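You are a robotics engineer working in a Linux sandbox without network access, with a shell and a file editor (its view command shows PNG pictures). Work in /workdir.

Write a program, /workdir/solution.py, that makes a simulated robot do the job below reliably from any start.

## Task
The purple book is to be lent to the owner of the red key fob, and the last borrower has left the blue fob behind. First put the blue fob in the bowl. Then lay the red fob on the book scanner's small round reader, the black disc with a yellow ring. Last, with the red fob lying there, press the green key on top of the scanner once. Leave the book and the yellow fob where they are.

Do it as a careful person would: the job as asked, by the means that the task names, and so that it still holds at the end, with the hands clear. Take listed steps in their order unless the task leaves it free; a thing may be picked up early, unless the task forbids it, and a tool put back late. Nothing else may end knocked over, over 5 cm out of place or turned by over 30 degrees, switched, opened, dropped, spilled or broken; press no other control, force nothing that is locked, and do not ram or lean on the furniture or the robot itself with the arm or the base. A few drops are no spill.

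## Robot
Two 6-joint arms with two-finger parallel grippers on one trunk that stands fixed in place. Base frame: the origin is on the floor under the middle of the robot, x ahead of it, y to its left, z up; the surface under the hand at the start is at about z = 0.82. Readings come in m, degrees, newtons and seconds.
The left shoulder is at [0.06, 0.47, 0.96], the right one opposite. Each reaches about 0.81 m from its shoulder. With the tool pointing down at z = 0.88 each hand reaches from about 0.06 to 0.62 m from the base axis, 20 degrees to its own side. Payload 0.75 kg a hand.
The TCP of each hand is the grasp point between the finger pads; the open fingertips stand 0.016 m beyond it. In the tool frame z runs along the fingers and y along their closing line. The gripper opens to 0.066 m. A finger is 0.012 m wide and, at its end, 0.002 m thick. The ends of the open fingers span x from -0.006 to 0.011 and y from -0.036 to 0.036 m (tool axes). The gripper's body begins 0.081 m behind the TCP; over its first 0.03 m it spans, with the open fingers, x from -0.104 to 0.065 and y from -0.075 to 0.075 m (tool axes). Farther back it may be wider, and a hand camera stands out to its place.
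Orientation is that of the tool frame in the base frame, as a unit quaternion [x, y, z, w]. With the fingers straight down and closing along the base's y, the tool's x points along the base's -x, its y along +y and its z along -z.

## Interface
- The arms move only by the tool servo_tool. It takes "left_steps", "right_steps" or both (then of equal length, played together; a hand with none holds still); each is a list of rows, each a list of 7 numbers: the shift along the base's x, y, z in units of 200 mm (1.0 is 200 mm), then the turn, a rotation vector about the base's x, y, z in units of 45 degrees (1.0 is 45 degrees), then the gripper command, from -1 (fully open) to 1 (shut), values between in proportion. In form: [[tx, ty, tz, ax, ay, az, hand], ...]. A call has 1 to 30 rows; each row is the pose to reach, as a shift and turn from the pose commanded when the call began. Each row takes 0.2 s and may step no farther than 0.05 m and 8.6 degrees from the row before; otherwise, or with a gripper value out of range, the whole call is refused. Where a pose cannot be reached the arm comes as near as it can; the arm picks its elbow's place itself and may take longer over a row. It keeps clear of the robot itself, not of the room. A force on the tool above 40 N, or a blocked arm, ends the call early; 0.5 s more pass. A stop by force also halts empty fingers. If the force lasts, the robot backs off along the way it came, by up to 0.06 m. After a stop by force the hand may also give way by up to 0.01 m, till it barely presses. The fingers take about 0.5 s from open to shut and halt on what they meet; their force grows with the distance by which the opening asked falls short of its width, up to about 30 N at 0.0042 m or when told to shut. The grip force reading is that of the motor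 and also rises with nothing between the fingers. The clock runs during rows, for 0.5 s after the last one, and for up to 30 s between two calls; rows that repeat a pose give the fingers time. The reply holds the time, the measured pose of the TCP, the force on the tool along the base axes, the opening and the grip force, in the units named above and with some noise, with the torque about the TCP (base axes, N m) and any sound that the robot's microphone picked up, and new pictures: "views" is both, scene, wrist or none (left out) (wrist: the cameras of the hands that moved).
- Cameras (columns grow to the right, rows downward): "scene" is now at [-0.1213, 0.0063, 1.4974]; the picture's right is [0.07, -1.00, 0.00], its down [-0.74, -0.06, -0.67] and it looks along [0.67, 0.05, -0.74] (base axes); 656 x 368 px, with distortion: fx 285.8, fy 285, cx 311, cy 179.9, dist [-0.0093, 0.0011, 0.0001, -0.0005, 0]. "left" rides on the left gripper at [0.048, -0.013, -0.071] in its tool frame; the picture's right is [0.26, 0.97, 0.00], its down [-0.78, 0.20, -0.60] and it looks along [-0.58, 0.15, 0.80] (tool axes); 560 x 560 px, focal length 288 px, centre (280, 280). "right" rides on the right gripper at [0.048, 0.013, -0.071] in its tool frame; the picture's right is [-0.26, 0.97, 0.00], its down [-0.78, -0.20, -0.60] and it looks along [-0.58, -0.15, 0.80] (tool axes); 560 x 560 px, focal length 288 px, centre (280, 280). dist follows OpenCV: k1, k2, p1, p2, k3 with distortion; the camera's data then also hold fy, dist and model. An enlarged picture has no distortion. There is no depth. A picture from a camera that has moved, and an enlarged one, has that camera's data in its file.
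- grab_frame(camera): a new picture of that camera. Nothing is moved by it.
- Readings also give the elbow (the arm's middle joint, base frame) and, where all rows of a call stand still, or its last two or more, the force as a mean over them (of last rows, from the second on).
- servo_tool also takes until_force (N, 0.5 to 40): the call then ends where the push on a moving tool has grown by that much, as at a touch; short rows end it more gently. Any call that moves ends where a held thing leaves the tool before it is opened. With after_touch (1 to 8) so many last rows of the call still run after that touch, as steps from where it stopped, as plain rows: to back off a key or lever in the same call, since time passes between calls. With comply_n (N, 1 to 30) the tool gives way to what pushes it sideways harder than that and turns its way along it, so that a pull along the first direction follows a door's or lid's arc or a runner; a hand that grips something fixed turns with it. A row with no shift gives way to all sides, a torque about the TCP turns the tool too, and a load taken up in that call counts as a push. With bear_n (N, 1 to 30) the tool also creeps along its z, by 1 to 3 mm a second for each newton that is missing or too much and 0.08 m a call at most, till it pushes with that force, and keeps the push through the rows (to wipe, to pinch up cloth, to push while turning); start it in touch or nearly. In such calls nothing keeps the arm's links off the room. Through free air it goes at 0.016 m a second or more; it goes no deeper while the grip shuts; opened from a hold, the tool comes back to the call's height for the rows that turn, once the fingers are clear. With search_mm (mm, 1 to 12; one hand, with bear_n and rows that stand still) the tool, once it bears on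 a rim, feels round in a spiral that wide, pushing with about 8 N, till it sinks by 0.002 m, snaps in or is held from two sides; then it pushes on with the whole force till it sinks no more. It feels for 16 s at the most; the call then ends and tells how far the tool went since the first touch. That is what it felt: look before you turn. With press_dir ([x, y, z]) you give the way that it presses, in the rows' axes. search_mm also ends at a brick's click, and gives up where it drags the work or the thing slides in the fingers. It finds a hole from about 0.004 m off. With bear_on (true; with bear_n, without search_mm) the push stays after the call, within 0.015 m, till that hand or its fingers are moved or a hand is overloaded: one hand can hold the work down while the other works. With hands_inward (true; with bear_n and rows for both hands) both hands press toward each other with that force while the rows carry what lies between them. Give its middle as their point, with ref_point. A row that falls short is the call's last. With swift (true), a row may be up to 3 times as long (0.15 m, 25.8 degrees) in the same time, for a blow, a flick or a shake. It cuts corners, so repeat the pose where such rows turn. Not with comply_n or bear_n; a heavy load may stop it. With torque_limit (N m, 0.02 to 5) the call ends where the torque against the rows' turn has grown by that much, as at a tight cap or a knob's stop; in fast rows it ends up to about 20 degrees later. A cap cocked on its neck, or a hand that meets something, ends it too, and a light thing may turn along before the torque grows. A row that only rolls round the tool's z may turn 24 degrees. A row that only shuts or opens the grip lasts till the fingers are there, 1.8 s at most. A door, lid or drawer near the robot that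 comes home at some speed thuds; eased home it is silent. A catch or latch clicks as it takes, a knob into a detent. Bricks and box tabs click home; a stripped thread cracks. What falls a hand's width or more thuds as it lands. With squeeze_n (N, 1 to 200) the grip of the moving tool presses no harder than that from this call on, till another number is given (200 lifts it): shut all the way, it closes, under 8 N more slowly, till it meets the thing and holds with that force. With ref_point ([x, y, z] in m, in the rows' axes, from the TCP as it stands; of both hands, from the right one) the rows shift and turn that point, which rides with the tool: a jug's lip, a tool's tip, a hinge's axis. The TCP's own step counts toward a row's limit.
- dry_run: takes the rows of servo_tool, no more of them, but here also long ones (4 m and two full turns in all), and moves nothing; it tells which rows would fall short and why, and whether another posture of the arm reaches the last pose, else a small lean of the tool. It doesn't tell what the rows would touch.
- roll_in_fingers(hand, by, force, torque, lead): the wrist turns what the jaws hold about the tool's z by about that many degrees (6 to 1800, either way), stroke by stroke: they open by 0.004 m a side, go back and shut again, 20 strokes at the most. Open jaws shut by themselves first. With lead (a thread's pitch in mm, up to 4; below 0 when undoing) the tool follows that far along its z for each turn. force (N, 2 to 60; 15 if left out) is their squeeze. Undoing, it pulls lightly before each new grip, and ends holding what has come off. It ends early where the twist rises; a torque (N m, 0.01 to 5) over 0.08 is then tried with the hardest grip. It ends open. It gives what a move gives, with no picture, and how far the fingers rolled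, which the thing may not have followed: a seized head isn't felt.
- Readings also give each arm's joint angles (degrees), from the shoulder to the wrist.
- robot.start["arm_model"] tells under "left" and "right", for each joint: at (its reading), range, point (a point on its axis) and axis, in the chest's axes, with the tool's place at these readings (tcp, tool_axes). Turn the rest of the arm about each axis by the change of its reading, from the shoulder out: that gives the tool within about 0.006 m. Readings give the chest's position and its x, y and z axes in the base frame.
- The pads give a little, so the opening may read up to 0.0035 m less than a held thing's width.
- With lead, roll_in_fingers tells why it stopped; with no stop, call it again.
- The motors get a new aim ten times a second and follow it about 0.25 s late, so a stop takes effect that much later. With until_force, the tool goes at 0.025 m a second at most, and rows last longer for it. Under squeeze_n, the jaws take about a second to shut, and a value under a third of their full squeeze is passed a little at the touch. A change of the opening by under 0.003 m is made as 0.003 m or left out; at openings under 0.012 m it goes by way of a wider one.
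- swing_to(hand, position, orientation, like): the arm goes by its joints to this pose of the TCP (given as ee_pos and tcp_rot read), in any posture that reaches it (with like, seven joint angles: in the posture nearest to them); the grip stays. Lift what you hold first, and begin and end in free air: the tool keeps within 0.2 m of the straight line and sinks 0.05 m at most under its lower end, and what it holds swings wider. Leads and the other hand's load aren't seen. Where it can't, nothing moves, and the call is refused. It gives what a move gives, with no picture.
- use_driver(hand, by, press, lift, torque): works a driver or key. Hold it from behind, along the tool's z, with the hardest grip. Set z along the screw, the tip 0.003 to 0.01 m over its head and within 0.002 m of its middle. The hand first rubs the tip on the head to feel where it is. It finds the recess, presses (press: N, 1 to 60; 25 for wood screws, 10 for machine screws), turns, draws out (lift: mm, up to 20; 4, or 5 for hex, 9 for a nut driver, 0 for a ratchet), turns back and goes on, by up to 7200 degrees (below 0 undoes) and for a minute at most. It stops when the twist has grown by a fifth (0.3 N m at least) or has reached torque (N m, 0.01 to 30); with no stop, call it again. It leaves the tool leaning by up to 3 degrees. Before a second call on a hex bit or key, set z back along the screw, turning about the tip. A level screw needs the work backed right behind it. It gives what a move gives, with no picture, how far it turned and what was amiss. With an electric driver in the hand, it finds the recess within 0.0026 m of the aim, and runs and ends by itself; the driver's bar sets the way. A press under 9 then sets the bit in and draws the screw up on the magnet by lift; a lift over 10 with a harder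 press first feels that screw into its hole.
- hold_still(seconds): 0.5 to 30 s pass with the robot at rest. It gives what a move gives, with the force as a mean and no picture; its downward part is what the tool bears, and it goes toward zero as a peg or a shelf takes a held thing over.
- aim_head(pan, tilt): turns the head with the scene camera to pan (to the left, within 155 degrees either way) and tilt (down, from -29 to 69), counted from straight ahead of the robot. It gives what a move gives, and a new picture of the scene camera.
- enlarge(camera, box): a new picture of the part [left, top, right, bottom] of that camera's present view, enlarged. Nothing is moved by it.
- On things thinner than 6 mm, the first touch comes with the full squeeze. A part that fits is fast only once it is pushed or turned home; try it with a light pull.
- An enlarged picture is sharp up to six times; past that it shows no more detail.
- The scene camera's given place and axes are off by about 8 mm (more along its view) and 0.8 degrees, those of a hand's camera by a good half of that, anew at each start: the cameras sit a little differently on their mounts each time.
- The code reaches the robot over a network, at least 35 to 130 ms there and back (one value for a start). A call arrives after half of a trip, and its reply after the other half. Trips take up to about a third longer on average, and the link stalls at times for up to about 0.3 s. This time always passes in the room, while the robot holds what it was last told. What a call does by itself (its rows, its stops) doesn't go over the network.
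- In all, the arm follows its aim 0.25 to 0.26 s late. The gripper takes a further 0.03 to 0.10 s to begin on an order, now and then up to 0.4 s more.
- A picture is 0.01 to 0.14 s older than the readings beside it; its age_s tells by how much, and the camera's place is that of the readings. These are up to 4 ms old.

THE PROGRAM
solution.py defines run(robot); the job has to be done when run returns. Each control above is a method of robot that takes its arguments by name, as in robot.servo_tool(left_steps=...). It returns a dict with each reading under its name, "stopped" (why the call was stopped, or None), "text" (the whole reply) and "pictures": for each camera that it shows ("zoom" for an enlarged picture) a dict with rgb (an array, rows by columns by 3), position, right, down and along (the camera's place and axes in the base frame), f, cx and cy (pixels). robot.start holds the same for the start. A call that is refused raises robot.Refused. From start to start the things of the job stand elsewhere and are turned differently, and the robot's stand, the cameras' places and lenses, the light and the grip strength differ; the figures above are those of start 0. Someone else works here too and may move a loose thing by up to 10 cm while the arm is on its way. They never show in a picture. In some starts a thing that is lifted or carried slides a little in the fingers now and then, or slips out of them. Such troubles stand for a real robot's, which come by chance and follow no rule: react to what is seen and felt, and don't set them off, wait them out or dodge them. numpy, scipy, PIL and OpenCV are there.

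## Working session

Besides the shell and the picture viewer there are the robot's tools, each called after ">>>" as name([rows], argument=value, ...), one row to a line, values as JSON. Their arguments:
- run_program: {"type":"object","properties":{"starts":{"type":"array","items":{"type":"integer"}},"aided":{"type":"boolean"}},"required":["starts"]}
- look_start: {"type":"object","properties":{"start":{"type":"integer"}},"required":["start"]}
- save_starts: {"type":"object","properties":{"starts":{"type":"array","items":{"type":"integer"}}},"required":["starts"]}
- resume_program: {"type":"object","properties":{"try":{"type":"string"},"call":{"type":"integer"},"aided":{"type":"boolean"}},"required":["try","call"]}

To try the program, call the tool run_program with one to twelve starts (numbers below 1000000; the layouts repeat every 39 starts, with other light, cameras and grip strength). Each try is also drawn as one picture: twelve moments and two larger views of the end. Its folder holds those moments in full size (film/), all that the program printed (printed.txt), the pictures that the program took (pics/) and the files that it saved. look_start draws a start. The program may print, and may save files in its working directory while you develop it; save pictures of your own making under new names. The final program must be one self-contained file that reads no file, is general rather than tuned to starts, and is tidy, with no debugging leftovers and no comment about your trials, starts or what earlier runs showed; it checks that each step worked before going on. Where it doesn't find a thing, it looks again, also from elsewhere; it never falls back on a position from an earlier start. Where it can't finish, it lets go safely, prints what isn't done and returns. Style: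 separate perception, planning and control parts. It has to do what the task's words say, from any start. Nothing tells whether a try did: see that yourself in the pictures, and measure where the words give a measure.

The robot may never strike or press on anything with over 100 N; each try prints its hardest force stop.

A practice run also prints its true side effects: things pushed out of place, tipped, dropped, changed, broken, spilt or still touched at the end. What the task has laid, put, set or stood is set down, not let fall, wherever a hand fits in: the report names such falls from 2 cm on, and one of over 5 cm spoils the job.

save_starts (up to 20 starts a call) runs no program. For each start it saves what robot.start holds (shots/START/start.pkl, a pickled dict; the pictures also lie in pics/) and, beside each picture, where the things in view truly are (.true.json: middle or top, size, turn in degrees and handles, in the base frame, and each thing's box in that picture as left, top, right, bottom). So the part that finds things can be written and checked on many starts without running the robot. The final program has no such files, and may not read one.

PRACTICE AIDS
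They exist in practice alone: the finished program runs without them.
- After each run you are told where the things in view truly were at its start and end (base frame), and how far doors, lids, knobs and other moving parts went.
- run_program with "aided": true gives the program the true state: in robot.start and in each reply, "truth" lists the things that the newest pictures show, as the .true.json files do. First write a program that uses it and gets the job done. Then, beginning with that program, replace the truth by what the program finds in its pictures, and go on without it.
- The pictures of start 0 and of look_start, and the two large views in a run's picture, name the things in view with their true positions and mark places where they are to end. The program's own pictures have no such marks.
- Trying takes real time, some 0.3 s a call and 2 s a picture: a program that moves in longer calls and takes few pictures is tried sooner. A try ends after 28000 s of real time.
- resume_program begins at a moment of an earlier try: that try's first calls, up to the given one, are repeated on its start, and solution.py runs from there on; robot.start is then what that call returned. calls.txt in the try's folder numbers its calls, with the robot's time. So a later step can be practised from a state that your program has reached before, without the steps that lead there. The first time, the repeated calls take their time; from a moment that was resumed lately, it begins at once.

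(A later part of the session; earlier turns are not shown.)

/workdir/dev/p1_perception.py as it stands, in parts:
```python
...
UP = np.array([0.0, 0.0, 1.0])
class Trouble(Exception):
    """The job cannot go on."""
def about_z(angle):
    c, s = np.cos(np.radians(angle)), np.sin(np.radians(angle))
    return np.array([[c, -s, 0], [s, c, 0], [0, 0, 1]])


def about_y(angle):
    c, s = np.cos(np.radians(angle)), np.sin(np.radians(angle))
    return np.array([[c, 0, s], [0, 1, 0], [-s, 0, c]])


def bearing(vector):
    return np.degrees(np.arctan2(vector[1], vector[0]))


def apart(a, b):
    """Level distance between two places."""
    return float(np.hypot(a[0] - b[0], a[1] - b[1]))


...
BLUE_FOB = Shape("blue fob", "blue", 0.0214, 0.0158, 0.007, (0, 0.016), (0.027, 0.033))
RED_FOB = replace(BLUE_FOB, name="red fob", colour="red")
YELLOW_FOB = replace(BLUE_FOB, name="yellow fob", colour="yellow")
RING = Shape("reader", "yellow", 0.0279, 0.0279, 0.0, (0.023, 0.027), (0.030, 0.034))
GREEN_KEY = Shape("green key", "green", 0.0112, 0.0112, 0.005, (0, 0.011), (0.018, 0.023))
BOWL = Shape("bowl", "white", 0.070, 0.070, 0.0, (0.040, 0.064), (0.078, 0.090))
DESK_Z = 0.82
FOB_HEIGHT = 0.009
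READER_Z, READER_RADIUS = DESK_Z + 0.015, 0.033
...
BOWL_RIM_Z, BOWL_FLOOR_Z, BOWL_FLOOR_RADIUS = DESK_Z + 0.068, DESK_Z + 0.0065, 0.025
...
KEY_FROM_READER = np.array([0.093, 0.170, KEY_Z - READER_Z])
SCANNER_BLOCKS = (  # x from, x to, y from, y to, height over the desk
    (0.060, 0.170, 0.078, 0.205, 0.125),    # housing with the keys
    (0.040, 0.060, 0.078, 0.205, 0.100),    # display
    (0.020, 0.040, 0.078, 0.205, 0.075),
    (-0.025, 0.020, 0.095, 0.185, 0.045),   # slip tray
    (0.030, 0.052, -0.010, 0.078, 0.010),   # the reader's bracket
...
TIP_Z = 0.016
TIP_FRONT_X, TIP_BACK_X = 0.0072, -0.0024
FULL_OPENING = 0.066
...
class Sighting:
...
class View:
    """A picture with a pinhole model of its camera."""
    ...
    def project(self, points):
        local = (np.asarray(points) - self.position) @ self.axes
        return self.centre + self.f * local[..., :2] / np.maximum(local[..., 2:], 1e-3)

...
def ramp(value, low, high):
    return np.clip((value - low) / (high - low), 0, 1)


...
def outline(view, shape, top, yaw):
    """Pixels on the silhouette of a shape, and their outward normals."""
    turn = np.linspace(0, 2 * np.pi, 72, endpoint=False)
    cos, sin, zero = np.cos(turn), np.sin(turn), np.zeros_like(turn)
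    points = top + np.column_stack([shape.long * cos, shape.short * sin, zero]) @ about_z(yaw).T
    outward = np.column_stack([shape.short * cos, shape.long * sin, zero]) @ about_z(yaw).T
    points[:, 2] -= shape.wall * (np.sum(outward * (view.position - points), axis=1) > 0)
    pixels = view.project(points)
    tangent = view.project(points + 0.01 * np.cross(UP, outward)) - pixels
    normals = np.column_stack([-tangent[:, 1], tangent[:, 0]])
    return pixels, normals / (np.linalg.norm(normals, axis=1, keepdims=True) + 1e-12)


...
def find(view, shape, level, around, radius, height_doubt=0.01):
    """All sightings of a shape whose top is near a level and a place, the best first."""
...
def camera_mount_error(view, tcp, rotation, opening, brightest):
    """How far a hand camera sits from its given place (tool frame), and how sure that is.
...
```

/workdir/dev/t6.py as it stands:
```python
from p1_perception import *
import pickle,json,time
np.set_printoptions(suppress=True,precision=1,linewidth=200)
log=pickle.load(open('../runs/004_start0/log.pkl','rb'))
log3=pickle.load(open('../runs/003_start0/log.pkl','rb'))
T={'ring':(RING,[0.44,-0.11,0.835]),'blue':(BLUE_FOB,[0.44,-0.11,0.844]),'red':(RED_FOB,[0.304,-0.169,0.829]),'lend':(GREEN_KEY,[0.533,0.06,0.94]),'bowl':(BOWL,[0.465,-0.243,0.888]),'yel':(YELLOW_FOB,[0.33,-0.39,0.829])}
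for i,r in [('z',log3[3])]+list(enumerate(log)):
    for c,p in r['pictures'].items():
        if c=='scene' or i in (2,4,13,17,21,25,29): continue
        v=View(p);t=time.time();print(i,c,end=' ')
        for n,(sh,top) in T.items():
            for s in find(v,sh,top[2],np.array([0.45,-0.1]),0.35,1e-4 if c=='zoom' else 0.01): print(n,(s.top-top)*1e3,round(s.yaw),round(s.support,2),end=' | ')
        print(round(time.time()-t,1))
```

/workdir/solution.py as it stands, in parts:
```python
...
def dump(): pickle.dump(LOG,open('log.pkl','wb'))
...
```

```bash
cd /workdir/dev; python3 - <<'E'
s=open('p1_perception.py').read()
old=s[s.index("    turn = np.linspace(0, 2 * np.pi, 72"):s.index("    points[:, 2] -= shape.wall")]
new='''    turn = np.linspace(0, 2 * np.pi, 72, endpoint=False)
    outward = np.column_stack([np.cos(turn), np.sin(turn), np.zeros_like(turn)])
    half_axes = np.array([shape.long, shape.short, 0])
    stretched = outward @ about_z(yaw) * half_axes
    stretched /= np.linalg.norm(stretched, axis=1, keepdims=True)
    points = top + (stretched * half_axes) @ about_z(yaw).T
'''
s=s.replace(old,new).replace("view.project(points + 0.01 * np.cross(UP, outward))","view.project(points + 0.0002 * np.cross(UP, outward))").replace('"green", 0.0112, 0.0112, 0.005, (0, 0.011)','"green", 0.0128, 0.0128, 0.005, (0, 0.012)')
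open('p1_perception.py','w').write(s)
E
python3 t6.py
cat > p2_planning.py <<'E'
# -------------------------------------------------------------------- planning

SHOULDER = {"left": np.array([0.06, 0.47, 0.96]), "right": np.array([0.06, -0.47, 0.96])}
MIRROR = {"left": -1, "right": 1}
UPPER_ARM, FOREARM, HAND, ELBOW_CRANK = 0.3059, 0.3000, 0.1998, 11.23
JOINT_LOW = np.array([-170, -100, 24, -150, 18, -168])
JOINT_HIGH = np.array([170, 66, 172, 150, 120, 168])


def forward_kinematics(side, joints):
    """Place and rotation of the TCP."""
    waist, shoulder, elbow, forearm_roll, wrist, hand_roll = joints
    plane = about_z(MIRROR[side] * waist)
    upper, fore = plane @ about_y(shoulder + ELBOW_CRANK), plane @ about_y(shoulder + elbow)
    tool = fore @ about_z(MIRROR[side] * forearm_roll) @ about_y(wrist) @ about_z(MIRROR[side] * hand_roll)
    return SHOULDER[side] + UPPER_ARM * upper[:, 2] + FOREARM * fore[:, 2] + HAND * tool[:, 2], tool


def inverse_kinematics(side, tcp, rotation):
    """Elbow-up joint angles for a pose of the TCP, or None beyond the arm's reach."""
    wrist = tcp - HAND * rotation[:, 2] - SHOULDER[side]
    cos_bend = (wrist @ wrist - UPPER_ARM ** 2 - FOREARM ** 2) / (2 * UPPER_ARM * FOREARM)
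    if abs(cos_bend) >= 1:
        return None
    bend = np.arccos(cos_bend)
    upper = (np.arctan2(np.hypot(wrist[0], wrist[1]), wrist[2])
             - np.arctan2(FOREARM * np.sin(bend), UPPER_ARM + FOREARM * cos_bend))
    local = (about_z(bearing(wrist)) @ about_y(np.degrees(upper + bend))).T @ rotation
    return np.array([MIRROR[side] * bearing(wrist),
                     np.degrees(upper) - ELBOW_CRANK,
                     np.degrees(bend) + ELBOW_CRANK,
                     MIRROR[side] * bearing(local[:, 2]),
                     np.degrees(np.arccos(np.clip(local[2, 2], -1, 1))),
                     MIRROR[side] * bearing([-local[2, 0], local[2, 1]])])


def leaning(heading, lean):
    """Fingers down and leaning toward a heading, closing level, with the camera on top."""
    return about_z(heading) @ about_y(180 - lean) @ about_z(180)


TIP = np.array([TIP_BACK_X, 0.0, TIP_Z])   # between the lowest corners of the leaning fingertips


def joints_for(side, tip, rotation):
    return inverse_kinematics(side, tip - rotation @ TIP, rotation)


def tip_pose(side, joints):
    tcp, rotation = forward_kinematics(side, joints)
    return tcp + rotation @ TIP, rotation


def within_limits(joints):
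    return joints is not None and bool(np.all((joints > JOINT_LOW) & (joints < JOINT_HIGH)))


def straight_path(side, start, goal):
    """Joint angles that take the fingertips along a straight line while the hand turns."""
    (tip_a, rotation_a), (tip_b, rotation_b) = tip_pose(side, start), tip_pose(side, goal)
    count = int(max(np.linalg.norm(tip_b - tip_a) / 0.025, np.max(abs(goal - start)) / 6)) + 1
    path = []
    for share in np.arange(1, count + 1) / count:
        joints = start + share * (goal - start)
        tip, rotation = tip_pose(side, joints)
        on_line = joints_for(side, tip_a + share * (tip_b - tip_a), rotation)
        if on_line is not None and np.max(abs(on_line - joints)) < 30 and abs(on_line[5]) < 172:
            joints = on_line
        path.append(joints)
    return path


def box_points(xs, ys, zs):
    ticks = [np.linspace(a, b, int(abs(b - a) / 0.012) + 2) for a, b in (xs, ys, zs)]
    return np.stack(np.meshgrid(*ticks), axis=-1).reshape(-1, 3)


HAND_BODY = np.vstack([box_points((-0.024, 0.024), (-0.075, 0.075), (-0.081, -0.110)),   # rail
                       box_points((-0.104, -0.055), (-0.023, 0.023), (-0.092, -0.130)),  # housing
                       box_points((0.036, 0.062), (-0.025, 0.025), (-0.058, -0.081))])   # camera


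def finger_points(opening):
    """Points on the edges of both fingers (tool frame)."""
    points = []
    for back in (0.0, 0.006, 0.014, 0.025, 0.040, 0.055, 0.070, 0.085):
        for x in (TIP_BACK_X - 0.21 * back, TIP_FRONT_X + 0.28 * min(back, 0.06)):
            for y in (opening / 2, opening / 2 + 0.002 + 0.3 * back):
                points += [[x, y, TIP_Z - back], [x, -y, TIP_Z - back]]
    return np.array(points)


class Desk:
    """What is known of the things on the desk, as a map of heights."""

    def __init__(self):
        self.things = {}

    def top(self, shape):
        return self.things[shape].top

    def shift(self, offset):
        for sighting in self.things.values():
            sighting.top = sighting.top + [offset[0], offset[1], 0]

    def in_scanner_axes(self, points):
        turn = bearing(self.top(GREEN_KEY) - self.top(RING)) - bearing(KEY_FROM_READER)
        return (points - self.top(RING)) @ about_z(turn)

    def height(self, points, margin, ignore=()):
        """Height of whatever stands within a margin of the points."""
        heights = np.full(len(points), DESK_Z)
        x, y, _ = self.in_scanner_axes(points).T
        for x0, x1, y0, y1, top in SCANNER_BLOCKS:
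            inside = (x > x0 - margin) & (x < x1 + margin) & (y > y0 - margin) & (y < y1 + margin)
            heights[inside] = np.maximum(heights[inside], DESK_Z + top)
        for shape, sighting in self.things.items():
            if shape in ignore or shape is GREEN_KEY:
                continue
            away = np.hypot(*(points - sighting.top)[:, :2].T)
            radius = READER_RADIUS if shape is RING else shape.long + 0.002
            top = np.full(len(points), sighting.top[2])
            if shape is BOWL:
                wall = ramp(away + margin, BOWL_FLOOR_RADIUS, BOWL.long - 0.002) ** 1.6
                top = BOWL_FLOOR_Z + wall * (BOWL_RIM_Z - BOWL_FLOOR_Z)
            heights = np.where(away < radius + margin, np.maximum(heights, top), heights)
        return heights

    def support_under(self, place):
        """Height of the surface that a fob at this place lies on."""
        return self.height(place[None], 0.0, ignore=(BLUE_FOB, RED_FOB, YELLOW_FOB))[0]

    def in_bowl(self, place):
        return apart(place, self.top(BOWL)) < BOWL.long - 0.015

    def crowding(self, tip, rotation, opening, ignore=()):
        """How near the hand comes to things: 0 when it has room, 1 or more when it would touch."""
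        fingers = tip + (finger_points(opening) - TIP) @ rotation.T
        body = tip + (HAND_BODY - TIP) @ rotation.T
        crowding = 0.0
        for margin, weight in ((0.001, 1.0), (0.006, 0.3), (0.012, 0.1)):
            depth = max(np.max(self.height(fingers, margin, ignore) - fingers[:, 2]) - 0.002,
                        np.max(self.height(body, 1.5 * margin, ignore) - body[:, 2]) + margin)
            if depth > 0:
                crowding += weight * (1 + depth / 0.02)
        return crowding

    def path_is_clear(self, side, path, opening, laden):
        hand = np.vstack([finger_points(opening), HAND_BODY])
        if laden:
            hand = np.vstack([hand, TIP + box_points((-0.02, 0.025), (-0.02, 0.02), (-0.01, 0.01))])
        for joints in path:
            tcp, rotation = forward_kinematics(side, joints)
            points = tcp + hand @ rotation.T
            if np.min(points[:, 2] - self.height(points, 0.025)) < 0.018:
                return False
        return True


@dataclass
class Approach:
    """How the hand comes straight down onto a place."""
    heading: float
    lean: float
    opening: float
    cost: float
    crowding: float

    @property
    def rotation(self):
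        return leaning(self.heading, self.lean)


def posture_cost(side, tip, rotation, rise, present):
    """How awkward a straight way down onto a place is for the arm, or None if out of reach."""
    low, high = joints_for(side, tip, rotation), joints_for(side, tip + rise * UP, rotation)
    if not (within_limits(low) and within_limits(high)) or abs(low[5] - high[5]) > 60:
        return None
    stretched = max(0.0, 62 - min(low[2], high[2])) / 20
    straight_wrist = max(0.0, 35 - low[4]) / 15
    return stretched ** 2 + straight_wrist ** 2 + abs(high[5] - present[5]) / 300


def best_approach(side, desk, place_for, options, rise, present, ignore=()):
    """The cheapest of the options (heading, lean, opening, cost) that the arm can reach."""
    reachable = []
    for heading, lean, opening, cost in options:
        posture = posture_cost(side, place_for(heading), leaning(heading, lean), rise, present)
        if posture is not None:
            reachable.append(Approach(heading, lean, opening, cost + posture, 0.0))
    best = None
    for approach in sorted(reachable, key=lambda a: a.cost):
        if best is not None and approach.cost >= best.cost:
            break
        approach.crowding = desk.crowding(place_for(approach.heading), approach.rotation,
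                                          approach.opening, ignore)
        approach.cost += 6 * approach.crowding
        if best is None or approach.cost < best.cost:
            best = approach
    return best


HOVER = 0.09            # height over a surface from which the hand takes its first look
GRIP_AHEAD = 0.004      # the fob's middle lies this far ahead of the fingertips' low corners
LEANS = range(10, 50, 5)
HEADINGS = range(-180, 180, 5)


def ahead(heading, distance):
    return about_z(heading)[:, 0] * distance


def fob_width(fob, heading):
    """Width of a fob between fingers that lean toward a heading."""
    turn = np.radians(heading - fob.yaw)
    return 2 * np.hypot(RED_FOB.short * np.cos(turn), RED_FOB.long * np.sin(turn))


def grip_point(fob, heading):
    return fob.top - FOB_HEIGHT * UP - ahead(heading, GRIP_AHEAD)


def plan_grip(side, desk, shape, present, wanted_lean):
    """Grip a fob across one of its axes, the short one if possible."""
    fob = desk.things[shape]
    options = []
    for quarter in range(4):
        for skew in range(-20, 21, 5):
            heading = fob.yaw + 90 * quarter + skew
            for lean in LEANS:
                for gap in (0.010, 0.005):
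                    cost = (1.2 * (quarter % 2) + (skew / 15) ** 2 + ((lean - wanted_lean) / 12) ** 2
                            + (0.010 - gap) * 200)
                    opening = min(fob_width(fob, heading) + 2 * gap, 0.060)
                    options.append((heading, lean, opening, cost))
    return best_approach(side, desk, lambda heading: grip_point(fob, heading), options,
                         HOVER, present, ignore=(shape,))


def plan_release(side, desk, place, present, opening, wanted_lean, lean_tolerance, rise, ignore):
    """Set a held fob down with its underside's middle at a place."""
    options = [(heading, lean, opening, ((lean - wanted_lean) / lean_tolerance) ** 2)
               for heading in HEADINGS for lean in LEANS]
    return best_approach(side, desk, lambda heading: place - ahead(heading, GRIP_AHEAD), options,
                         rise, present, ignore)


E
cat > t7.py <<'E'
exec(open('p1_perception.py').read()+open('p2_planning.py').read())
import json,time
np.set_printoptions(suppress=True,precision=0,linewidth=200)
for s in range(26):
    t=json.load(open(f'../shots/{s}/pics/000_scene.true.json'))['things'];d=Desk()
    for x in t:
        n=x['name']
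        if n=='library fob': k=BLUE_FOB if x['centre'][2]>0.83 else (YELLOW_FOB if x['yaw']==-50 and x['centre'][1]<-0.2 else RED_FOB);d.things[k]=Sighting(np.array(x['centre'])+[0,0,.0045],x['yaw']+90,1)
        elif 'lend' in n: d.things[GREEN_KEY]=Sighting(np.array(x['handles'][0]),0,1)
        elif 'bowl' in n: d.things[BOWL]=Sighting(np.r_[x['centre'][:2],0.888],0,1)
        elif 'reader' in n: d.things[RING]=Sighting(np.array(x['top']),0,1)
    q=np.array([10,0,90,0,90,-120.]);t0=time.time()
    def sh(n,a,p):
        j=joints_for('right',p,a.rotation);print(n,round(a.heading),a.lean,round(a.opening*1e3),'c%.1f/%.1f'%(a.cost,a.crowding),j[[2,4,5]],end=' | ');return j
    print(s,end=' ')
    a=plan_grip('right',d,BLUE_FOB,q,22);q=sh('B',a,d.top(BLUE_FOB))
    p=np.r_[d.top(BOWL)[:2],BOWL_FLOOR_Z+0.004];a=plan_release('right',d,p,q,0.044,18,20,0.11,(BLUE_FOB,));q=sh('W',a,p)
    del d.things[BLUE_FOB]
    a2=plan_release('right',d,d.top(RING),q,0.044,20,12,HOVER,(RED_FOB,))
    a=plan_grip('right',d,RED_FOB,q,a2.lean);q=sh('R',a,d.top(RED_FOB))
    a=plan_release('right',d,d.top(RING),q,0.044,a.lean,6,HOVER,(RED_FOB,));q=sh('D',a,d.top(RING))
    print(round(time.time()-t0,1))
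E
python3 t7.py
```

```text
z zoom ring [ 3.1 -1.4  0. ] 81 0.57 | blue [ 2.7 -1.  -0. ] 181 0.92 | blue [208.8 117.4  -0. ] 120 0.51 | red [ 1.8 -2.3 -0. ] 53 1.0 | lend [3.1 2.  0. ] -176 1.0 | yel [ 4.1 -6.2  0. ] -138 0.97 | 1.1
5 right ring [-3.8  8.  -2.4] 65 1.0 | blue [-3.8  7.9 -1.3] 179 0.99 | blue [156.3 175.   -6.8] -140 0.49 | red [-10.7  15.3 -12.4] 53 0.94 | bowl [ -7.3   8.6 -12.8] 75 0.49 | 0.7
6 right ring [-5.7  4.  -4.8] 72 1.0 | blue [-5.6  3.9 -4.5] 176 1.0 | red [-12.4  12.7  -9.8] -129 0.9 | 0.6
7 right ring [-2.7  0.4 -6. ] 68 1.0 | blue [-2.6  0.3 -5.7] 178 1.0 | red [-9.5 10.2 -8.4] -132 0.92 | 0.6
8 right ring [-1.1 -1.5 -7. ] 71 1.0 | blue [-1.1 -1.6 -7.2] 178 1.0 | red [-8.3  8.9 -8.6] -134 0.86 | 0.5
33 right ring [-0.4 -2.  -5. ] 66 1.0 | blue [-0.4 -2.1 -5.5] 178 0.99 | red [-7.9  8.5 -6.5] -134 0.86 | 0.5
34 right ring [-4.   2.3 -1.5] 70 1.0 | blue [-3.8  2.1 -0.7] 178 1.0 | red [-11.3  11.8  -5.2] -131 0.9 | 0.6
35 right ring [-3.2  6.2  0.1] 69 1.0 | blue [-2.8  6.1  1. ] 179 1.0 | red [-11.   14.8  -5.5] -130 0.9 | 0.5
36 right ring [ -6.5 -12.6 -10.1] 87 0.99 | blue [ -2.   -9.9 -20. ] 170 0.83 | red [-10.5  -0.9  -5.6] 46 1.0 | 0.6
37 right ring [ -2.  -14.7 -14.1] 90 0.75 | blue [  4.4 -11.6 -22.7] 173 0.78 | red [-7.1 -3.2 -8.5] 46 1.0 | 0.6
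39 right ring [ 5.4 -0.6 23.8] 102 0.46 | red [-7.7 25.  -8.4] 48 0.72 | bowl [-0.7  7.   6.2] -177 0.9 | yel [-13.7  15.6 -18.3] -145 0.89 | 0.8
42 left lend [-1.8 -0.  10.9] -171 1.0 | 0.9
43 left blue [88.6 64.3 23.8] 76 0.47 | lend [-2.8  0.5  6.8] -171 0.94 | 0.8
44 left ring [-6.9  6.  12. ] 66 0.6 | blue [-14.9 -14.3 -13. ] -173 0.79 | 0.8
0 B 0 20 52 c0.0/0.0 [  86.   51. -120.] | W -15 20 44 c0.7/0.1 [ 103.   43. -113.] | R 231 20 52 c0.4/0.0 [91. 79. -0.] | D 130 20 44 c0.3/0.0 [69. 72. 79.] | 0.5
1 B 5 25 52 c0.3/0.0 [  64.   58. -118.] | W -10 20 44 c0.7/0.1 [  82.   53. -113.] | R 33 20 52 c0.1/0.0 [ 105.   36. -142.] | D 25 20 44 c0.1/0.0 [  66.   54. -146.] | 0.3
2 B 10 30 52 c1.7/0.0 [  52.   60. -119.] | W 25 20 44 c0.9/0.1 [  65.   52. -160.] | R 107 25 52 c0.9/0.0 [ 87.  48. 108.] | D 65 25 44 c0.5/0.0 [ 59.  49. 163.] | 0.2
3 B 10 30 52 c1.7/0.0 [  52.   60. -119.] | W 25 20 44 c1.0/0.1 [  64.   52. -163.] | R 22 25 52 c0.1/0.0 [  97.   40. -116.] | D 40 25 44 c0.4/0.0 [  59.   49. -160.] | 0.2
4 B 0 20 52 c0.0/0.0 [  73.   58. -118.] | W 15 20 44 c0.9/0.1 [  66.   51. -162.] | R 22 20 52 c0.1/0.0 [ 111.   36. -128.] | D 5 20 44 c0.0/0.0 [  75.   54. -123.] | 0.3
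5 B 5 30 52 c1.0/0.0 [  56.   57. -119.] | W 20 35 44 c14.0/2.0 [  52.   40. -163.] | R 94 25 52 c0.9/0.0 [ 93.  43. 114.] | D 60 25 44 c0.3/0.0 [ 62.  48. 160.] | 0.2
6 B 0 20 52 c0.0/0.0 [  73.   58. -118.] | W -10 20 44 c0.7/0.1 [  98.   45. -113.] | R 314 20 52 c0.2/0.0 [ 93.  67. -58.] | D -10 20 44 c0.2/0.0 [  69.   62. -108.] | 0.4
7 B 5 25 52 c0.3/0.0 [  64.   58. -118.] | W -20 20 44 c0.7/0.1 [  72.   59. -110.] | R 252 15 52 c0.7/0.0 [ 63.  86. -14.] | D 40 15 44 c0.8/0.0 [  61.   59. -167.] | 0.3
8 B 5 35 52 c2.8/0.0 [  46.   57. -122.] | W 20 20 44 c0.9/0.1 [  66.   51. -160.] | R 434 30 52 c1.2/0.0 [ 90.  33. 134.] | D 15 35 44 c2.1/0.0 [  54.   47. -132.] | 0.2
9 B 5 25 52 c0.3/0.0 [  64.   58. -118.] | W 20 25 44 c1.5/0.1 [  61.   48. -162.] | R -71 20 52 c0.4/0.0 [ 68.  83. -43.] | D 30 20 44 c0.4/0.0 [  67.   52. -152.] | 0.3
10 B 0 20 52 c0.0/0.0 [  73.   58. -118.] | W -20 20 44 c0.7/0.1 [  87.   52. -111.] | R 241 20 52 c0.4/0.0 [69. 89. -7.] | D -10 20 44 c0.4/0.0 [  69.   62. -108.] | 0.4
11 B 5 25 52 c0.3/0.0 [  64.   58. -118.] | W 20 25 44 c1.4/0.1 [  62.   47. -162.] | R 65 20 52 c1.1/0.0 [ 95.  37. 166.] | D 60 20 44 c0.0/0.0 [ 68.  50. 167.] | 0.2
12 B 352 25 52 c0.4/0.0 [  60.   65. -105.] | W -20 20 44 c0.7/0.1 [  72.   60. -107.] | R 64 20 52 c0.9/0.0 [ 99.  35. 166.] | D 60 20 44 c0.0/0.0 [ 68.  50. 167.] | 0.3
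13 B 378 25 60 c1.3/0.0 [  68.   51. -134.] | W 0 20 44 c0.7/0.1 [  75.   52. -130.] | R 110 20 52 c0.8/0.0 [ 86.  52. 109.] | D 75 20 44 c0.2/0.0 [ 66.  53. 147.] | 0.3
14 B 446 20 52 c0.9/0.0 [ 65.  57. 134.] | W 75 20 44 c0.7/0.1 [ 83.  49. 127.] | R -38 20 52 c0.7/0.0 [ 79.  70. -71.] | D 30 20 44 c0.3/0.0 [  67.   52. -152.] | 0.3
15 B 0 20 52 c0.0/0.0 [  73.   58. -118.] | W -20 20 44 c0.7/0.1 [  73.   58. -112.] | R 307 20 52 c0.2/0.0 [ 85.  70. -58.] | D -10 20 44 c0.2/0.0 [  69.   62. -108.] | 0.3
16 B 5 25 52 c0.3/0.0 [  64.   58. -118.] | W -15 20 44 c0.7/0.1 [  80.   54. -113.] | R 0 20 52 c0.0/0.0 [ 101.   48. -101.] | D 30 20 44 c0.2/0.0 [  67.   52. -152.] | 0.3
17 B 5 25 52 c0.3/0.0 [  64.   58. -118.] | W -10 20 44 c0.6/0.1 [  85.   52. -112.] | R 258 15 52 c0.7/0.0 [ 62.  87. -15.] | D 75 15 44 c0.9/0.0 [ 59.  62. 150.] | 0.3
18 B 0 20 52 c0.0/0.0 [  73.   58. -118.] | W 5 20 44 c0.8/0.1 [  68.   51. -149.] | R 363 20 52 c0.1/0.0 [ 108.   43. -105.] | D -10 20 44 c0.0/0.0 [  69.   62. -108.] | 0.3
19 B 448 20 52 c0.9/0.0 [ 78.  53. 124.] | W 75 20 44 c0.7/0.1 [ 82.  52. 115.] | R 74 20 52 c0.1/0.0 [111.  33. 140.] | D 80 20 44 c0.0/0.0 [ 78.  50. 134.] | 0.3
20 B 5 25 52 c0.3/0.0 [  64.   58. -118.] | W -15 20 44 c0.7/0.1 [  72.   58. -115.] | R -80 20 52 c0.3/0.0 [ 68.  85. -36.] | D 30 20 44 c0.4/0.0 [  67.   52. -152.] | 0.3
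21 B 5 30 52 c1.0/0.0 [  56.   57. -119.] | W 20 25 44 c1.2/0.1 [  65.   46. -163.] | R 370 25 52 c0.1/0.0 [  87.   46. -113.] | D 35 25 44 c0.3/0.0 [  62.   48. -162.] | 0.2
22 B 5 25 52 c0.3/0.0 [  64.   58. -118.] | W 0 20 44 c0.7/0.1 [  71.   54. -131.] | R 313 20 52 c0.2/0.0 [ 80.  71. -63.] | D 30 20 44 c0.3/0.0 [  67.   52. -152.] | 0.3
23 B 10 30 52 c1.7/0.0 [  52.   60. -119.] | W -5 20 44 c0.7/0.1 [  74.   56. -116.] | R 382 30 52 c0.0/0.0 [  92.   40. -108.] | D 25 30 44 c0.2/0.0 [  61.   48. -135.] | 0.3
24 B 10 30 52 c1.7/0.0 [  52.   60. -119.] | W 25 20 44 c0.9/0.1 [  67.   51. -160.] | R 390 25 52 c0.1/0.0 [ 100.   36. -125.] | D 40 25 44 c0.4/0.0 [  59.   49. -160.] | 0.2
25 B 5 25 52 c0.3/0.0 [  64.   58. -118.] | W -10 20 44 c0.7/0.1 [  90.   51. -109.] | R 430 20 52 c1.2/0.0 [ 99.  36. 162.] | D 70 20 44 c0.0/0.0 [ 67.  52. 153.] | 0.3
```

```bash
cd /workdir/dev; cat > p3_arm.py <<'E'
# --------------------------------------------------------------------- control


class Stopped(Exception):
    """A move ended before its last row."""


class Arm:
    """Moves one soft arm by its joint angles, making up for their sag and friction."""

    FRICTION = np.array([0.15, 1.0, 0.5, 0.8, 0.25, 0.8])   # how far each joint trails its command

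    def __init__(self, robot, side):
        self.robot, self.side = robot, side
        self.reading = robot.start
        self.command = self.joints
        self.sag = np.zeros(6)
        self.opening = FULL_OPENING
        self.mount_error = np.zeros(3)
        self.brightest = robot.start["pictures"][side]["rgb"].max(axis=2).astype(np.float32)

    def read(self, name):
        return self.reading[f"{self.side}_{name}"]

    @property
    def tcp(self):
        return np.array(self.read("ee_pos"))

    @property
    def rotation(self):
        return Rotation.from_quat(self.read("tcp_rot")).as_matrix()

    @property
    def tip(self):
        return self.tcp + self.rotation @ TIP

    @property
    def joints(self):
        joints = inverse_kinematics(self.side, self.tcp, self.rotation)
        return np.delete(self.read("joint angles"), 2) if joints is None else joints

    def send(self, commands, **options):
        """Play commanded joint angles as rows of the servo."""
        dense = []
        for last, joints in zip([self.command] + commands, commands):
            (a, turn_a), (b, turn_b) = (forward_kinematics(self.side, q) for q in (last, joints))
            turn = np.degrees(Rotation.from_matrix(turn_b @ turn_a.T).magnitude())
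            count = int(max(np.linalg.norm(b - a) / 0.04, turn / 7.5)) + 1
            dense += [last + (joints - last) * (k + 1) / count for k in range(count)]
        grip = float(np.clip(1 - 2 * self.opening / FULL_OPENING, -1, 1))
        for first in range(0, len(dense), 22):
            origin, start = forward_kinematics(self.side, self.command)
            part, rows = dense[first:first + 22], []
            for joints in part:
                tcp, rotation = forward_kinematics(self.side, joints)
                turn = Rotation.from_matrix(rotation @ start.T).as_rotvec(degrees=True)
                rows.append(((tcp - origin) / 0.2).tolist() + (turn / 45).tolist() + [grip])
            self.reading = self.robot.servo_tool(**{f"{self.side}_steps": rows}, **options)
            if self.reading["stopped"]:
                self.command = self.joints - self.sag
                raise Stopped(self.reading["stopped"])
            self.command = part[-1]

    def follow(self, path, **options):
        """Go through joint angles, commanding each joint ahead by what it will trail."""
        reached, way = self.joints, np.zeros(6)
        command, commands = self.command, []
        for goal in path:
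            moving = abs(goal - reached) > 0.08
            way = np.where(moving, np.sign(goal - reached), way)
            reached = np.where(moving, goal, reached)
            command = np.where(moving, goal - self.sag + way * self.FRICTION, command)
            commands.append(command)
        self.send(commands + commands[-1:], **options)
        self.sag = np.where(way != 0, self.joints - self.command + way * self.FRICTION, self.sag)

    def move(self, tip, rotation, tolerance=0.01):
        """Take the fingertips straight to a place, and correct till they are there."""
        goal = joints_for(self.side, tip, rotation)
        if goal is None:
            raise Trouble(f"the {self.side} hand cannot reach {np.round(tip, 3)}")
        self.follow(straight_path(self.side, self.joints, goal))
        for _ in range(4):
            if np.linalg.norm(self.tip - tip) < tolerance:
                break
            self.follow([goal])

    def set_fingers(self, opening):
        self.opening = opening
        self.send([self.command] * 4)

    def look(self):
        """A picture from the hand's camera, at its calibrated place."""
        self.reading = self.robot.grab_frame(camera=self.side)
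        return View(self.reading["pictures"][self.side], self.rotation @ self.mount_error)

    def calibrate_camera(self):
        """Refine the camera's place from the open fingers; each new background helps."""
        self.mount_error = np.zeros(3)
        view = self.look()
        self.brightest = np.maximum(self.brightest, view.rgb.max(axis=2))
        self.mount_error, contrast = camera_mount_error(
            view, self.tcp, self.rotation, self.read("width"), self.brightest)
        return contrast


E
cat > harness.py <<'E'

# ===== development harness =====
import pickle as _pk
np.set_printoptions(suppress=True,precision=4,linewidth=220)
_LOG=[]
class _Spy:
    def __init__(s,r): s._r=r;s.start=r.start;s.Refused=r.Refused
    def __getattr__(s,n):
        f=getattr(s._r,n)
        def g(**k):
            r=f(**k);r2=dict(r);r2['call']=n;_LOG.append(r2)
            ex=[l for l in r['text'].split('\n') if not l.startswith(('left_','right_','chest','head','clock')) and 'joints allow' not in l and 'times; it has' not in l]
            if ex or r.get('stopped'): print('   !!',len(_LOG),n,r.get('stopped'),ex)
            return r
        return g
_send=Arm.send
def _s(self,commands,**o):
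    try: _send(self,commands,**o)
    finally:
        _LOG[-1]['cmd']=(self.side,self.command.copy(),self.joints,self.sag.copy())
        print('  ',len(_LOG),self.side[0],self.reading['clock'],'tip',self.tip,'q',np.round(self.joints).astype(int),'dq',np.round(self.joints-self.command,1),'F',self.read('contact_force'),'w',self.read('width'),self.read('finger_force'))
Arm.send=_s
_look=Arm.look
def _l(self):
    v=_look(self);_LOG[-1]['mount']=self.mount_error.copy();return v
Arm.look=_l
_run=run
def run(robot):
    try: _run(_Spy(robot))
    finally: _pk.dump(_LOG,open('log.pkl','wb'))
E
cat > x1.py <<'E'
def run(robot):
    L,R=Arm(robot,'left'),Arm(robot,'right')
    L.move(np.array([0.30,0.42,1.10]),leaning(20,20));print(L.calibrate_camera(),L.mount_error)
    R.move(np.array([0.32,-0.42,1.10]),leaning(-30,20));print(R.calibrate_camera(),R.mount_error)
    fob=Sighting(np.array([0.44,-0.11,0.844]),0,1);ring=None
    def see(z=False):
        nonlocal fob
        v=R.look();s=find(v,BLUE_FOB,fob.top[2],fob.top,0.05)[0];g=find(v,RING,fob.top[2]-0.009,fob.top,0.05)
        print('SEE',s,'rel',(s.top-R.tip)*1e3,[((x.top-R.tip)*1e3,x.support) for x in g]);fob=s
        if z:
            c=v.project(s.top);robot.enlarge(camera='right',box=[int(c[0]-80),int(c[1]-80),int(c[0]+80),int(c[1]+80)])
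    B=leaning(0,20)
    R.move(grip_point(fob,0)+0.14*UP,B);print(R.calibrate_camera(),R.mount_error);see()
    R.move(grip_point(fob,0)+0.09*UP,B,0.003);see()
    R.opening=0.052
    R.move(grip_point(fob,0)+0.035*UP,B,0.002);see(True)
    R.move(grip_point(fob,0)+0.015*UP,B,0.001);see()
    g=grip_point(fob,0)
    for h in (0.008,0.004,0.002,0.0,-0.002,-0.004,-0.006):
        print('goal',g+h*UP);R.move(g+h*UP,B);see()
    R.set_fingers(0);R.look()
    R.move(R.tip+0.03*UP,B);R.look()
    R.move(R.tip+0.08*UP,B)
    B=leaning(-10,20);p=np.array([0.465,-0.243,0.8265])
    R.move(p+0.13*UP,B,0.003);v=R.look();print(find(v,BOWL,0.888,p,0.1))
    R.move(p+0.03*UP,B,0.003);R.look()
    R.move(p+0.0*UP,B,0.003);R.look()
    R.set_fingers(R.read('width')+0.01);R.look()
    R.move(p+0.13*UP,B,0.003);R.set_fingers(0.066);R.look()
    fob=Sighting(np.array([0.304,-0.169,0.829]),51,1);B=leaning(-39,20)
    R.move(grip_point(fob,-39)+0.13*UP,B)
    for h in (0.09,0.035,0.012):
        R.move(grip_point(fob,-39)+h*UP,B,0.002);v=R.look();fob=find(v,RED_FOB,0.829,fob.top,0.05)[0];print(fob,(fob.top-R.tip)*1e3);R.opening=0.06
    c=v.project(fob.top);robot.enlarge(camera='right',box=[int(c[0]-80),int(c[1]-80),int(c[0]+80),int(c[1]+80)])
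    g=grip_point(fob,-39)
    for h in (0.004,0.001,-0.002,-0.004):
        print('goal',g+h*UP);R.move(g+h*UP,B);v=R.look();print([((s.top-R.tip)*1e3,s.support) for s in find(v,RED_FOB,0.829,fob.top,0.05)])
    R.set_fingers(0);R.look()
    R.move(R.tip+0.08*UP,B);R.look()
    B=leaning(0,20);p=np.array([0.44,-0.11,0.835])
    for h in (0.07,0.03,0.012):
        R.move(p+h*UP-ahead(0,0.004),B,0.002);v=R.look();s=find(v,RING,0.835,p,0.05);print(s,find(v,RED_FOB,R.tip[2]+0.009,R.tip,0.03))
        if s: p=s[0].top
    R.move(p-ahead(0,0.004),B);R.set_fingers(R.read('width')+0.012);R.move(p+0.1*UP,B);R.set_fingers(0.066);R.look()
    R.move(np.array([0.32,-0.42,1.10]),leaning(-30,20))
    k=np.array([0.533,0.06,0.94]);B=leaning(-25,40)
    L.move(k+0.08*UP,B,0.003);print(L.calibrate_camera(),L.mount_error)
    for h in (0.06,0.025,0.012):
        L.move(k+h*UP,B,0.002);s=find(L.look(),GREEN_KEY,0.94,k,0.05);print(s);k=s[0].top
    L.set_fingers(0)
    L.move(k+0.006*UP,B,0.001);L.look()
    robot.aim_head(pan=3,tilt=42)
    for i in range(9):
        p,Rm=forward_kinematics('left',L.command);L.send([inverse_kinematics('left',p-0.003*UP,Rm)]);L.look()
    robot.enlarge(camera='scene',box=[250,110,370,210])
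    L.move(k+0.06*UP,B);L.set_fingers(0.066);L.look()
    robot.enlarge(camera='scene',box=[250,110,370,210])
E
cat p1_perception.py p2_planning.py p3_arm.py x1.py harness.py > ../solution.py
```

```text
(no output)
```

>>> run_program(starts=[0], aided=true)

```text
start 0: the program crashed; ended at 8 s after 3 calls; force stops 0; side effects: none; picture: runs/005_start0/film.png
truly, at the start (base frame, m): library fob middle [0.44, -0.11, 0.839], turned -90.0 degrees; cereal bowl middle [0.465, -0.243, 0.854], turned 149.0 degrees; library fob middle [0.304, -0.169, 0.824], turned -39.0 degrees; book scanner fob reader top [0.44, -0.11, 0.835], turned -90.0 degrees; book scanner lend key middle [0.533, 0.06, 0.936], slid to -0.0 (shut 0.0, open 0.004); book scanner return key middle [0.533, 0.0, 0.936], slid to -0.0 (shut 0.0, open 0.004); book middle [0.498, 0.185, 0.851], turned 90.0 degrees; library fob middle [0.33, -0.39, 0.824], turned -50.0 degrees
truly, at the end (base frame, m): library fob middle [0.44, -0.11, 0.839], turned -90.0 degrees; cereal bowl middle [0.465, -0.243, 0.854], turned 149.0 degrees; library fob middle [0.304, -0.169, 0.824], turned -39.0 degrees; book scanner fob reader top [0.44, -0.11, 0.835], turned -90.0 degrees; book scanner lend key middle [0.533, 0.06, 0.936], slid to -0.0 (shut 0.0, open 0.004); book middle [0.4, 0.65, 0.835], turned -89.0 degrees; book scanner return key middle [0.533, 0.0, 0.936], slid to -0.0 (shut 0.0, open 0.004); book middle [0.498, 0.185, 0.851], turned 90.0 degrees; library fob middle [0.33, -0.39, 0.824], turned -50.0 degrees
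truly, parts that move: book scanner lend key slides from 0 (shut) to 4 (open) mm: -0 at the start, -0 to -0 on the way, -0 at the end; book scanner return key slides from 0 (shut) to 4 (open) mm: -0 at the start, -0 to -0 on the way, -0 at the end
   2 l 8.0 tip [0.2981 0.4256 1.1059] q [  23  -31  109  -15   89 -139] dq [ 0.   1.7 -2.2 -0.2  2.9 -0.3] F [8.7, -5.0, 10.0] w 0.0659 0.1
   !! 3 grab_frame None ['taken']
Traceback (most recent call last):
  File "solution.py", line 714, in run
    try: _run(_Spy(robot))
         ~~~~^^^^^^^^^^^^^
  File "solution.py", line 631, in run
    L.move(np.array([0.30,0.42,1.10]),leaning(20,20));print(L.calibrate_camera(),L.mount_error)
                                                            ~~~~~~~~~~~~~~~~~~^^
  File "solution.py", line 622, in calibrate_camera
    view = self.look()
  File "solution.py", line 710, in _l
    v=_look(self);_LOG[-1]['mount']=self.mount_error.copy();return v
  File "solution.py", line 617, in look
    return View(self.reading["pictures"][self.side], self.rotation @ self.mount_error)
                                                     ^^^^^^^^^^^^^
  File "solution.py", line 553, in rotation
    return Rotation.from_quat(self.read("tcp_rot")).as_matrix()
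                              ~~~~~~~~~^^^^^^^^^^^
  File "solution.py", line 545, in read
    return self.reading[f"{self.side}_{name}"]
           ~~~~~~~~~~~~^^^^^^^^^^^^^^^^^^^^^^^
KeyError: 'left_tcp_rot'
```

```bash
cd /workdir/dev; python3 - <<'E'
s=open('p3_arm.py').read()
s=s.replace('''        self.reading = self.robot.grab_frame(camera=self.side)
''','''        self.send([self.command], views="wrist")
''')
open('p3_arm.py','w').write(s)
s=open('harness.py').read()
s=s.replace("        print('  ',len(_LOG),self.side[0]","        if 'views' not in o: print('  ',len(_LOG),self.side[0]")
open('harness.py','w').write(s)
E
cat p1_perception.py p2_planning.py p3_arm.py x1.py harness.py > ../solution.py
```

```text
(no output)
```

>>> run_program(starts=[0], aided=true)

```text
start 0: the program ran to its end; ended at 172 s after 153 calls; force stops 0; side effects: none; picture: runs/006_start0/film.png
truly, at the start (base frame, m): library fob middle [0.44, -0.11, 0.839], turned -90.0 degrees; cereal bowl middle [0.465, -0.243, 0.854], turned 149.0 degrees; library fob middle [0.304, -0.169, 0.824], turned -39.0 degrees; book scanner fob reader top [0.44, -0.11, 0.835], turned -90.0 degrees; book scanner lend key middle [0.533, 0.06, 0.936], slid to -0.0 (shut 0.0, open 0.004); book scanner return key middle [0.533, 0.0, 0.936], slid to -0.0 (shut 0.0, open 0.004); book middle [0.498, 0.185, 0.851], turned 90.0 degrees; library fob middle [0.33, -0.39, 0.824], turned -50.0 degrees
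truly, at the end (base frame, m): library fob middle [0.47, -0.24, 0.832], turned -104.0 degrees; cereal bowl middle [0.464, -0.243, 0.854], turned 148.0 degrees; library fob middle [0.444, -0.108, 0.839], turned -2.0 degrees; book scanner fob reader top [0.44, -0.11, 0.835], turned -90.0 degrees; book scanner lend key middle [0.533, 0.06, 0.936], slid to -0.0 (shut 0.0, open 0.004); book scanner return key middle [0.533, 0.0, 0.936], slid to -0.0 (shut 0.0, open 0.004); book middle [0.498, 0.185, 0.851], turned 90.0 degrees; library fob middle [0.33, -0.39, 0.824], turned -50.0 degrees
truly, parts that move: book scanner lend key slides from 0 (shut) to 4 (open) mm: -0 at the start, -0 to 1.1 on the way, -0 at the end; book scanner return key slides from 0 (shut) to 4 (open) mm: -0 at the start, -0 to -0 on the way, -0 at the end
07, 0.9382]), yaw=np.float64(-170.24979504705362), support=0.9861111111111112)]
   123 l 147.9 tip [0.532  0.0604 0.9516] q [  45   31   73  -19   41 -150] dq [ 0.2  1.7 -0.6 -0.3  3.   0.1] F [-0.6, 2.8, -6.1] w 0.0 23.1
   124 l 148.9 tip [0.5334 0.0617 0.9428] q [  45   31   74  -22   39 -147] dq [ 0.1 -0.2 -1.1  0.2  2.9 -0.6] F [-2.4, 3.6, 2.3] w 0.0 23.2
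   125 l 149.8 tip [0.5301 0.059  0.9429] q [  45   31   74  -20   39 -149] dq [ 0.2  2.  -0.3 -0.6  2.8  0.2] F [-1.8, 1.9, -8.9] w 0.0 22.6
   126 l 150.8 tip [0.5341 0.0624 0.9434] q [  45   31   74  -22   39 -147] dq [ 0.3  2.1 -1.2  0.1  3.2 -0.5] F [17.1, -16.2, -0.1] w 0.0 23.1
   127 l 151.7 tip [0.5312 0.0599 0.9436] q [  45   31   74  -20   39 -148] dq [ 0.4  2.1 -0.2 -0.7  2.7  0.7] F [0.8, -0.9, -7.9] w 0.0 22.8
   128 l 152.7 tip [0.5342 0.0623 0.9462] q [  45   31   74  -21   39 -147] dq [ 0.3  2.  -0.3  0.2  2.8 -0.2] F [2.9, -1.3, -5.8] w 0.0 23.6
   131 l 155.3 tip [0.5357 0.0616 0.9487] q [  45   31   74  -22   39 -147] dq [ 0.2  1.7 -0.8  0.3  2.9 -0.7] F [9.4, -9.2, -1.2] w 0.0 23.2
   133 l 156.8 tip [0.5363 0.0608 0.9494] q [  45   31   74  -22   38 -147] dq [ 0.3  1.6 -1.1  0.2  3.  -0.5] F [14.4, -14.3, 1.9] w 0.0 23.3
   135 l 158.3 tip [0.5364 0.0612 0.9471] q [  45   31   74  -22   38 -147] dq [ 0.2  1.4 -0.9  0.3  2.8 -0.6] F [14.2, -14.0, 1.4] w 0.0 23.1
   137 l 159.8 tip [0.5369 0.0608 0.9476] q [  45   31   75  -23   37 -146] dq [ 0.3  1.2 -1.   0.1  2.8 -0.4] F [10.2, -13.1, 2.4] w 0.0 22.9
   139 l 161.3 tip [0.537  0.0611 0.9466] q [  45   31   75  -23   37 -146] dq [ 0.3  1.1 -1.2  0.2  3.1 -0.5] F [10.7, -11.0, 3.2] w 0.0 23.4
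   141 l 162.8 tip [0.5364 0.0613 0.9448] q [  45   30   75  -23   36 -145] dq [ 0.3  0.8 -0.8  0.   2.7 -0.3] F [11.1, -10.6, 3.5] w 0.0 22.8
   143 l 164.4 tip [0.5365 0.0614 0.9433] q [  45   30   76  -23   36 -145] dq [ 0.2  0.7 -0.9  0.4  2.8 -0.8] F [8.5, -9.5, 3.4] w 0.0 23.5
   145 l 165.9 tip [0.5365 0.0616 0.9422] q [  45   30   76  -24   35 -145] dq [ 0.2  0.4 -0.7  0.2  2.7 -0.4] F [8.1, -8.1, 3.5] w 0.0 23.0
   147 l 167.4 tip [0.5361 0.0617 0.9399] q [  45   30   77  -24   35 -144] dq [ 0.3  0.3 -0.5  0.1  2.5 -0.5] F [9.5, -10.2, 4.4] w 0.0 23.6
   150 l 169.8 tip [0.5292 0.0574 0.997 ] q [  45   29   67  -17   47 -153] dq [ 0.2  2.1 -0.1 -0.6  2.6  0.6] F [-2.2, 1.3, -8.5] w 0.0 23.4
   151 l 171.5 tip [0.5294 0.057  0.9987] q [  46   29   67  -17   47 -153] dq [ 0.3  2.  -0.3 -0.8  2.6  0.5] F [3.3, -2.6, -5.4] w 0.0659 0.0
```

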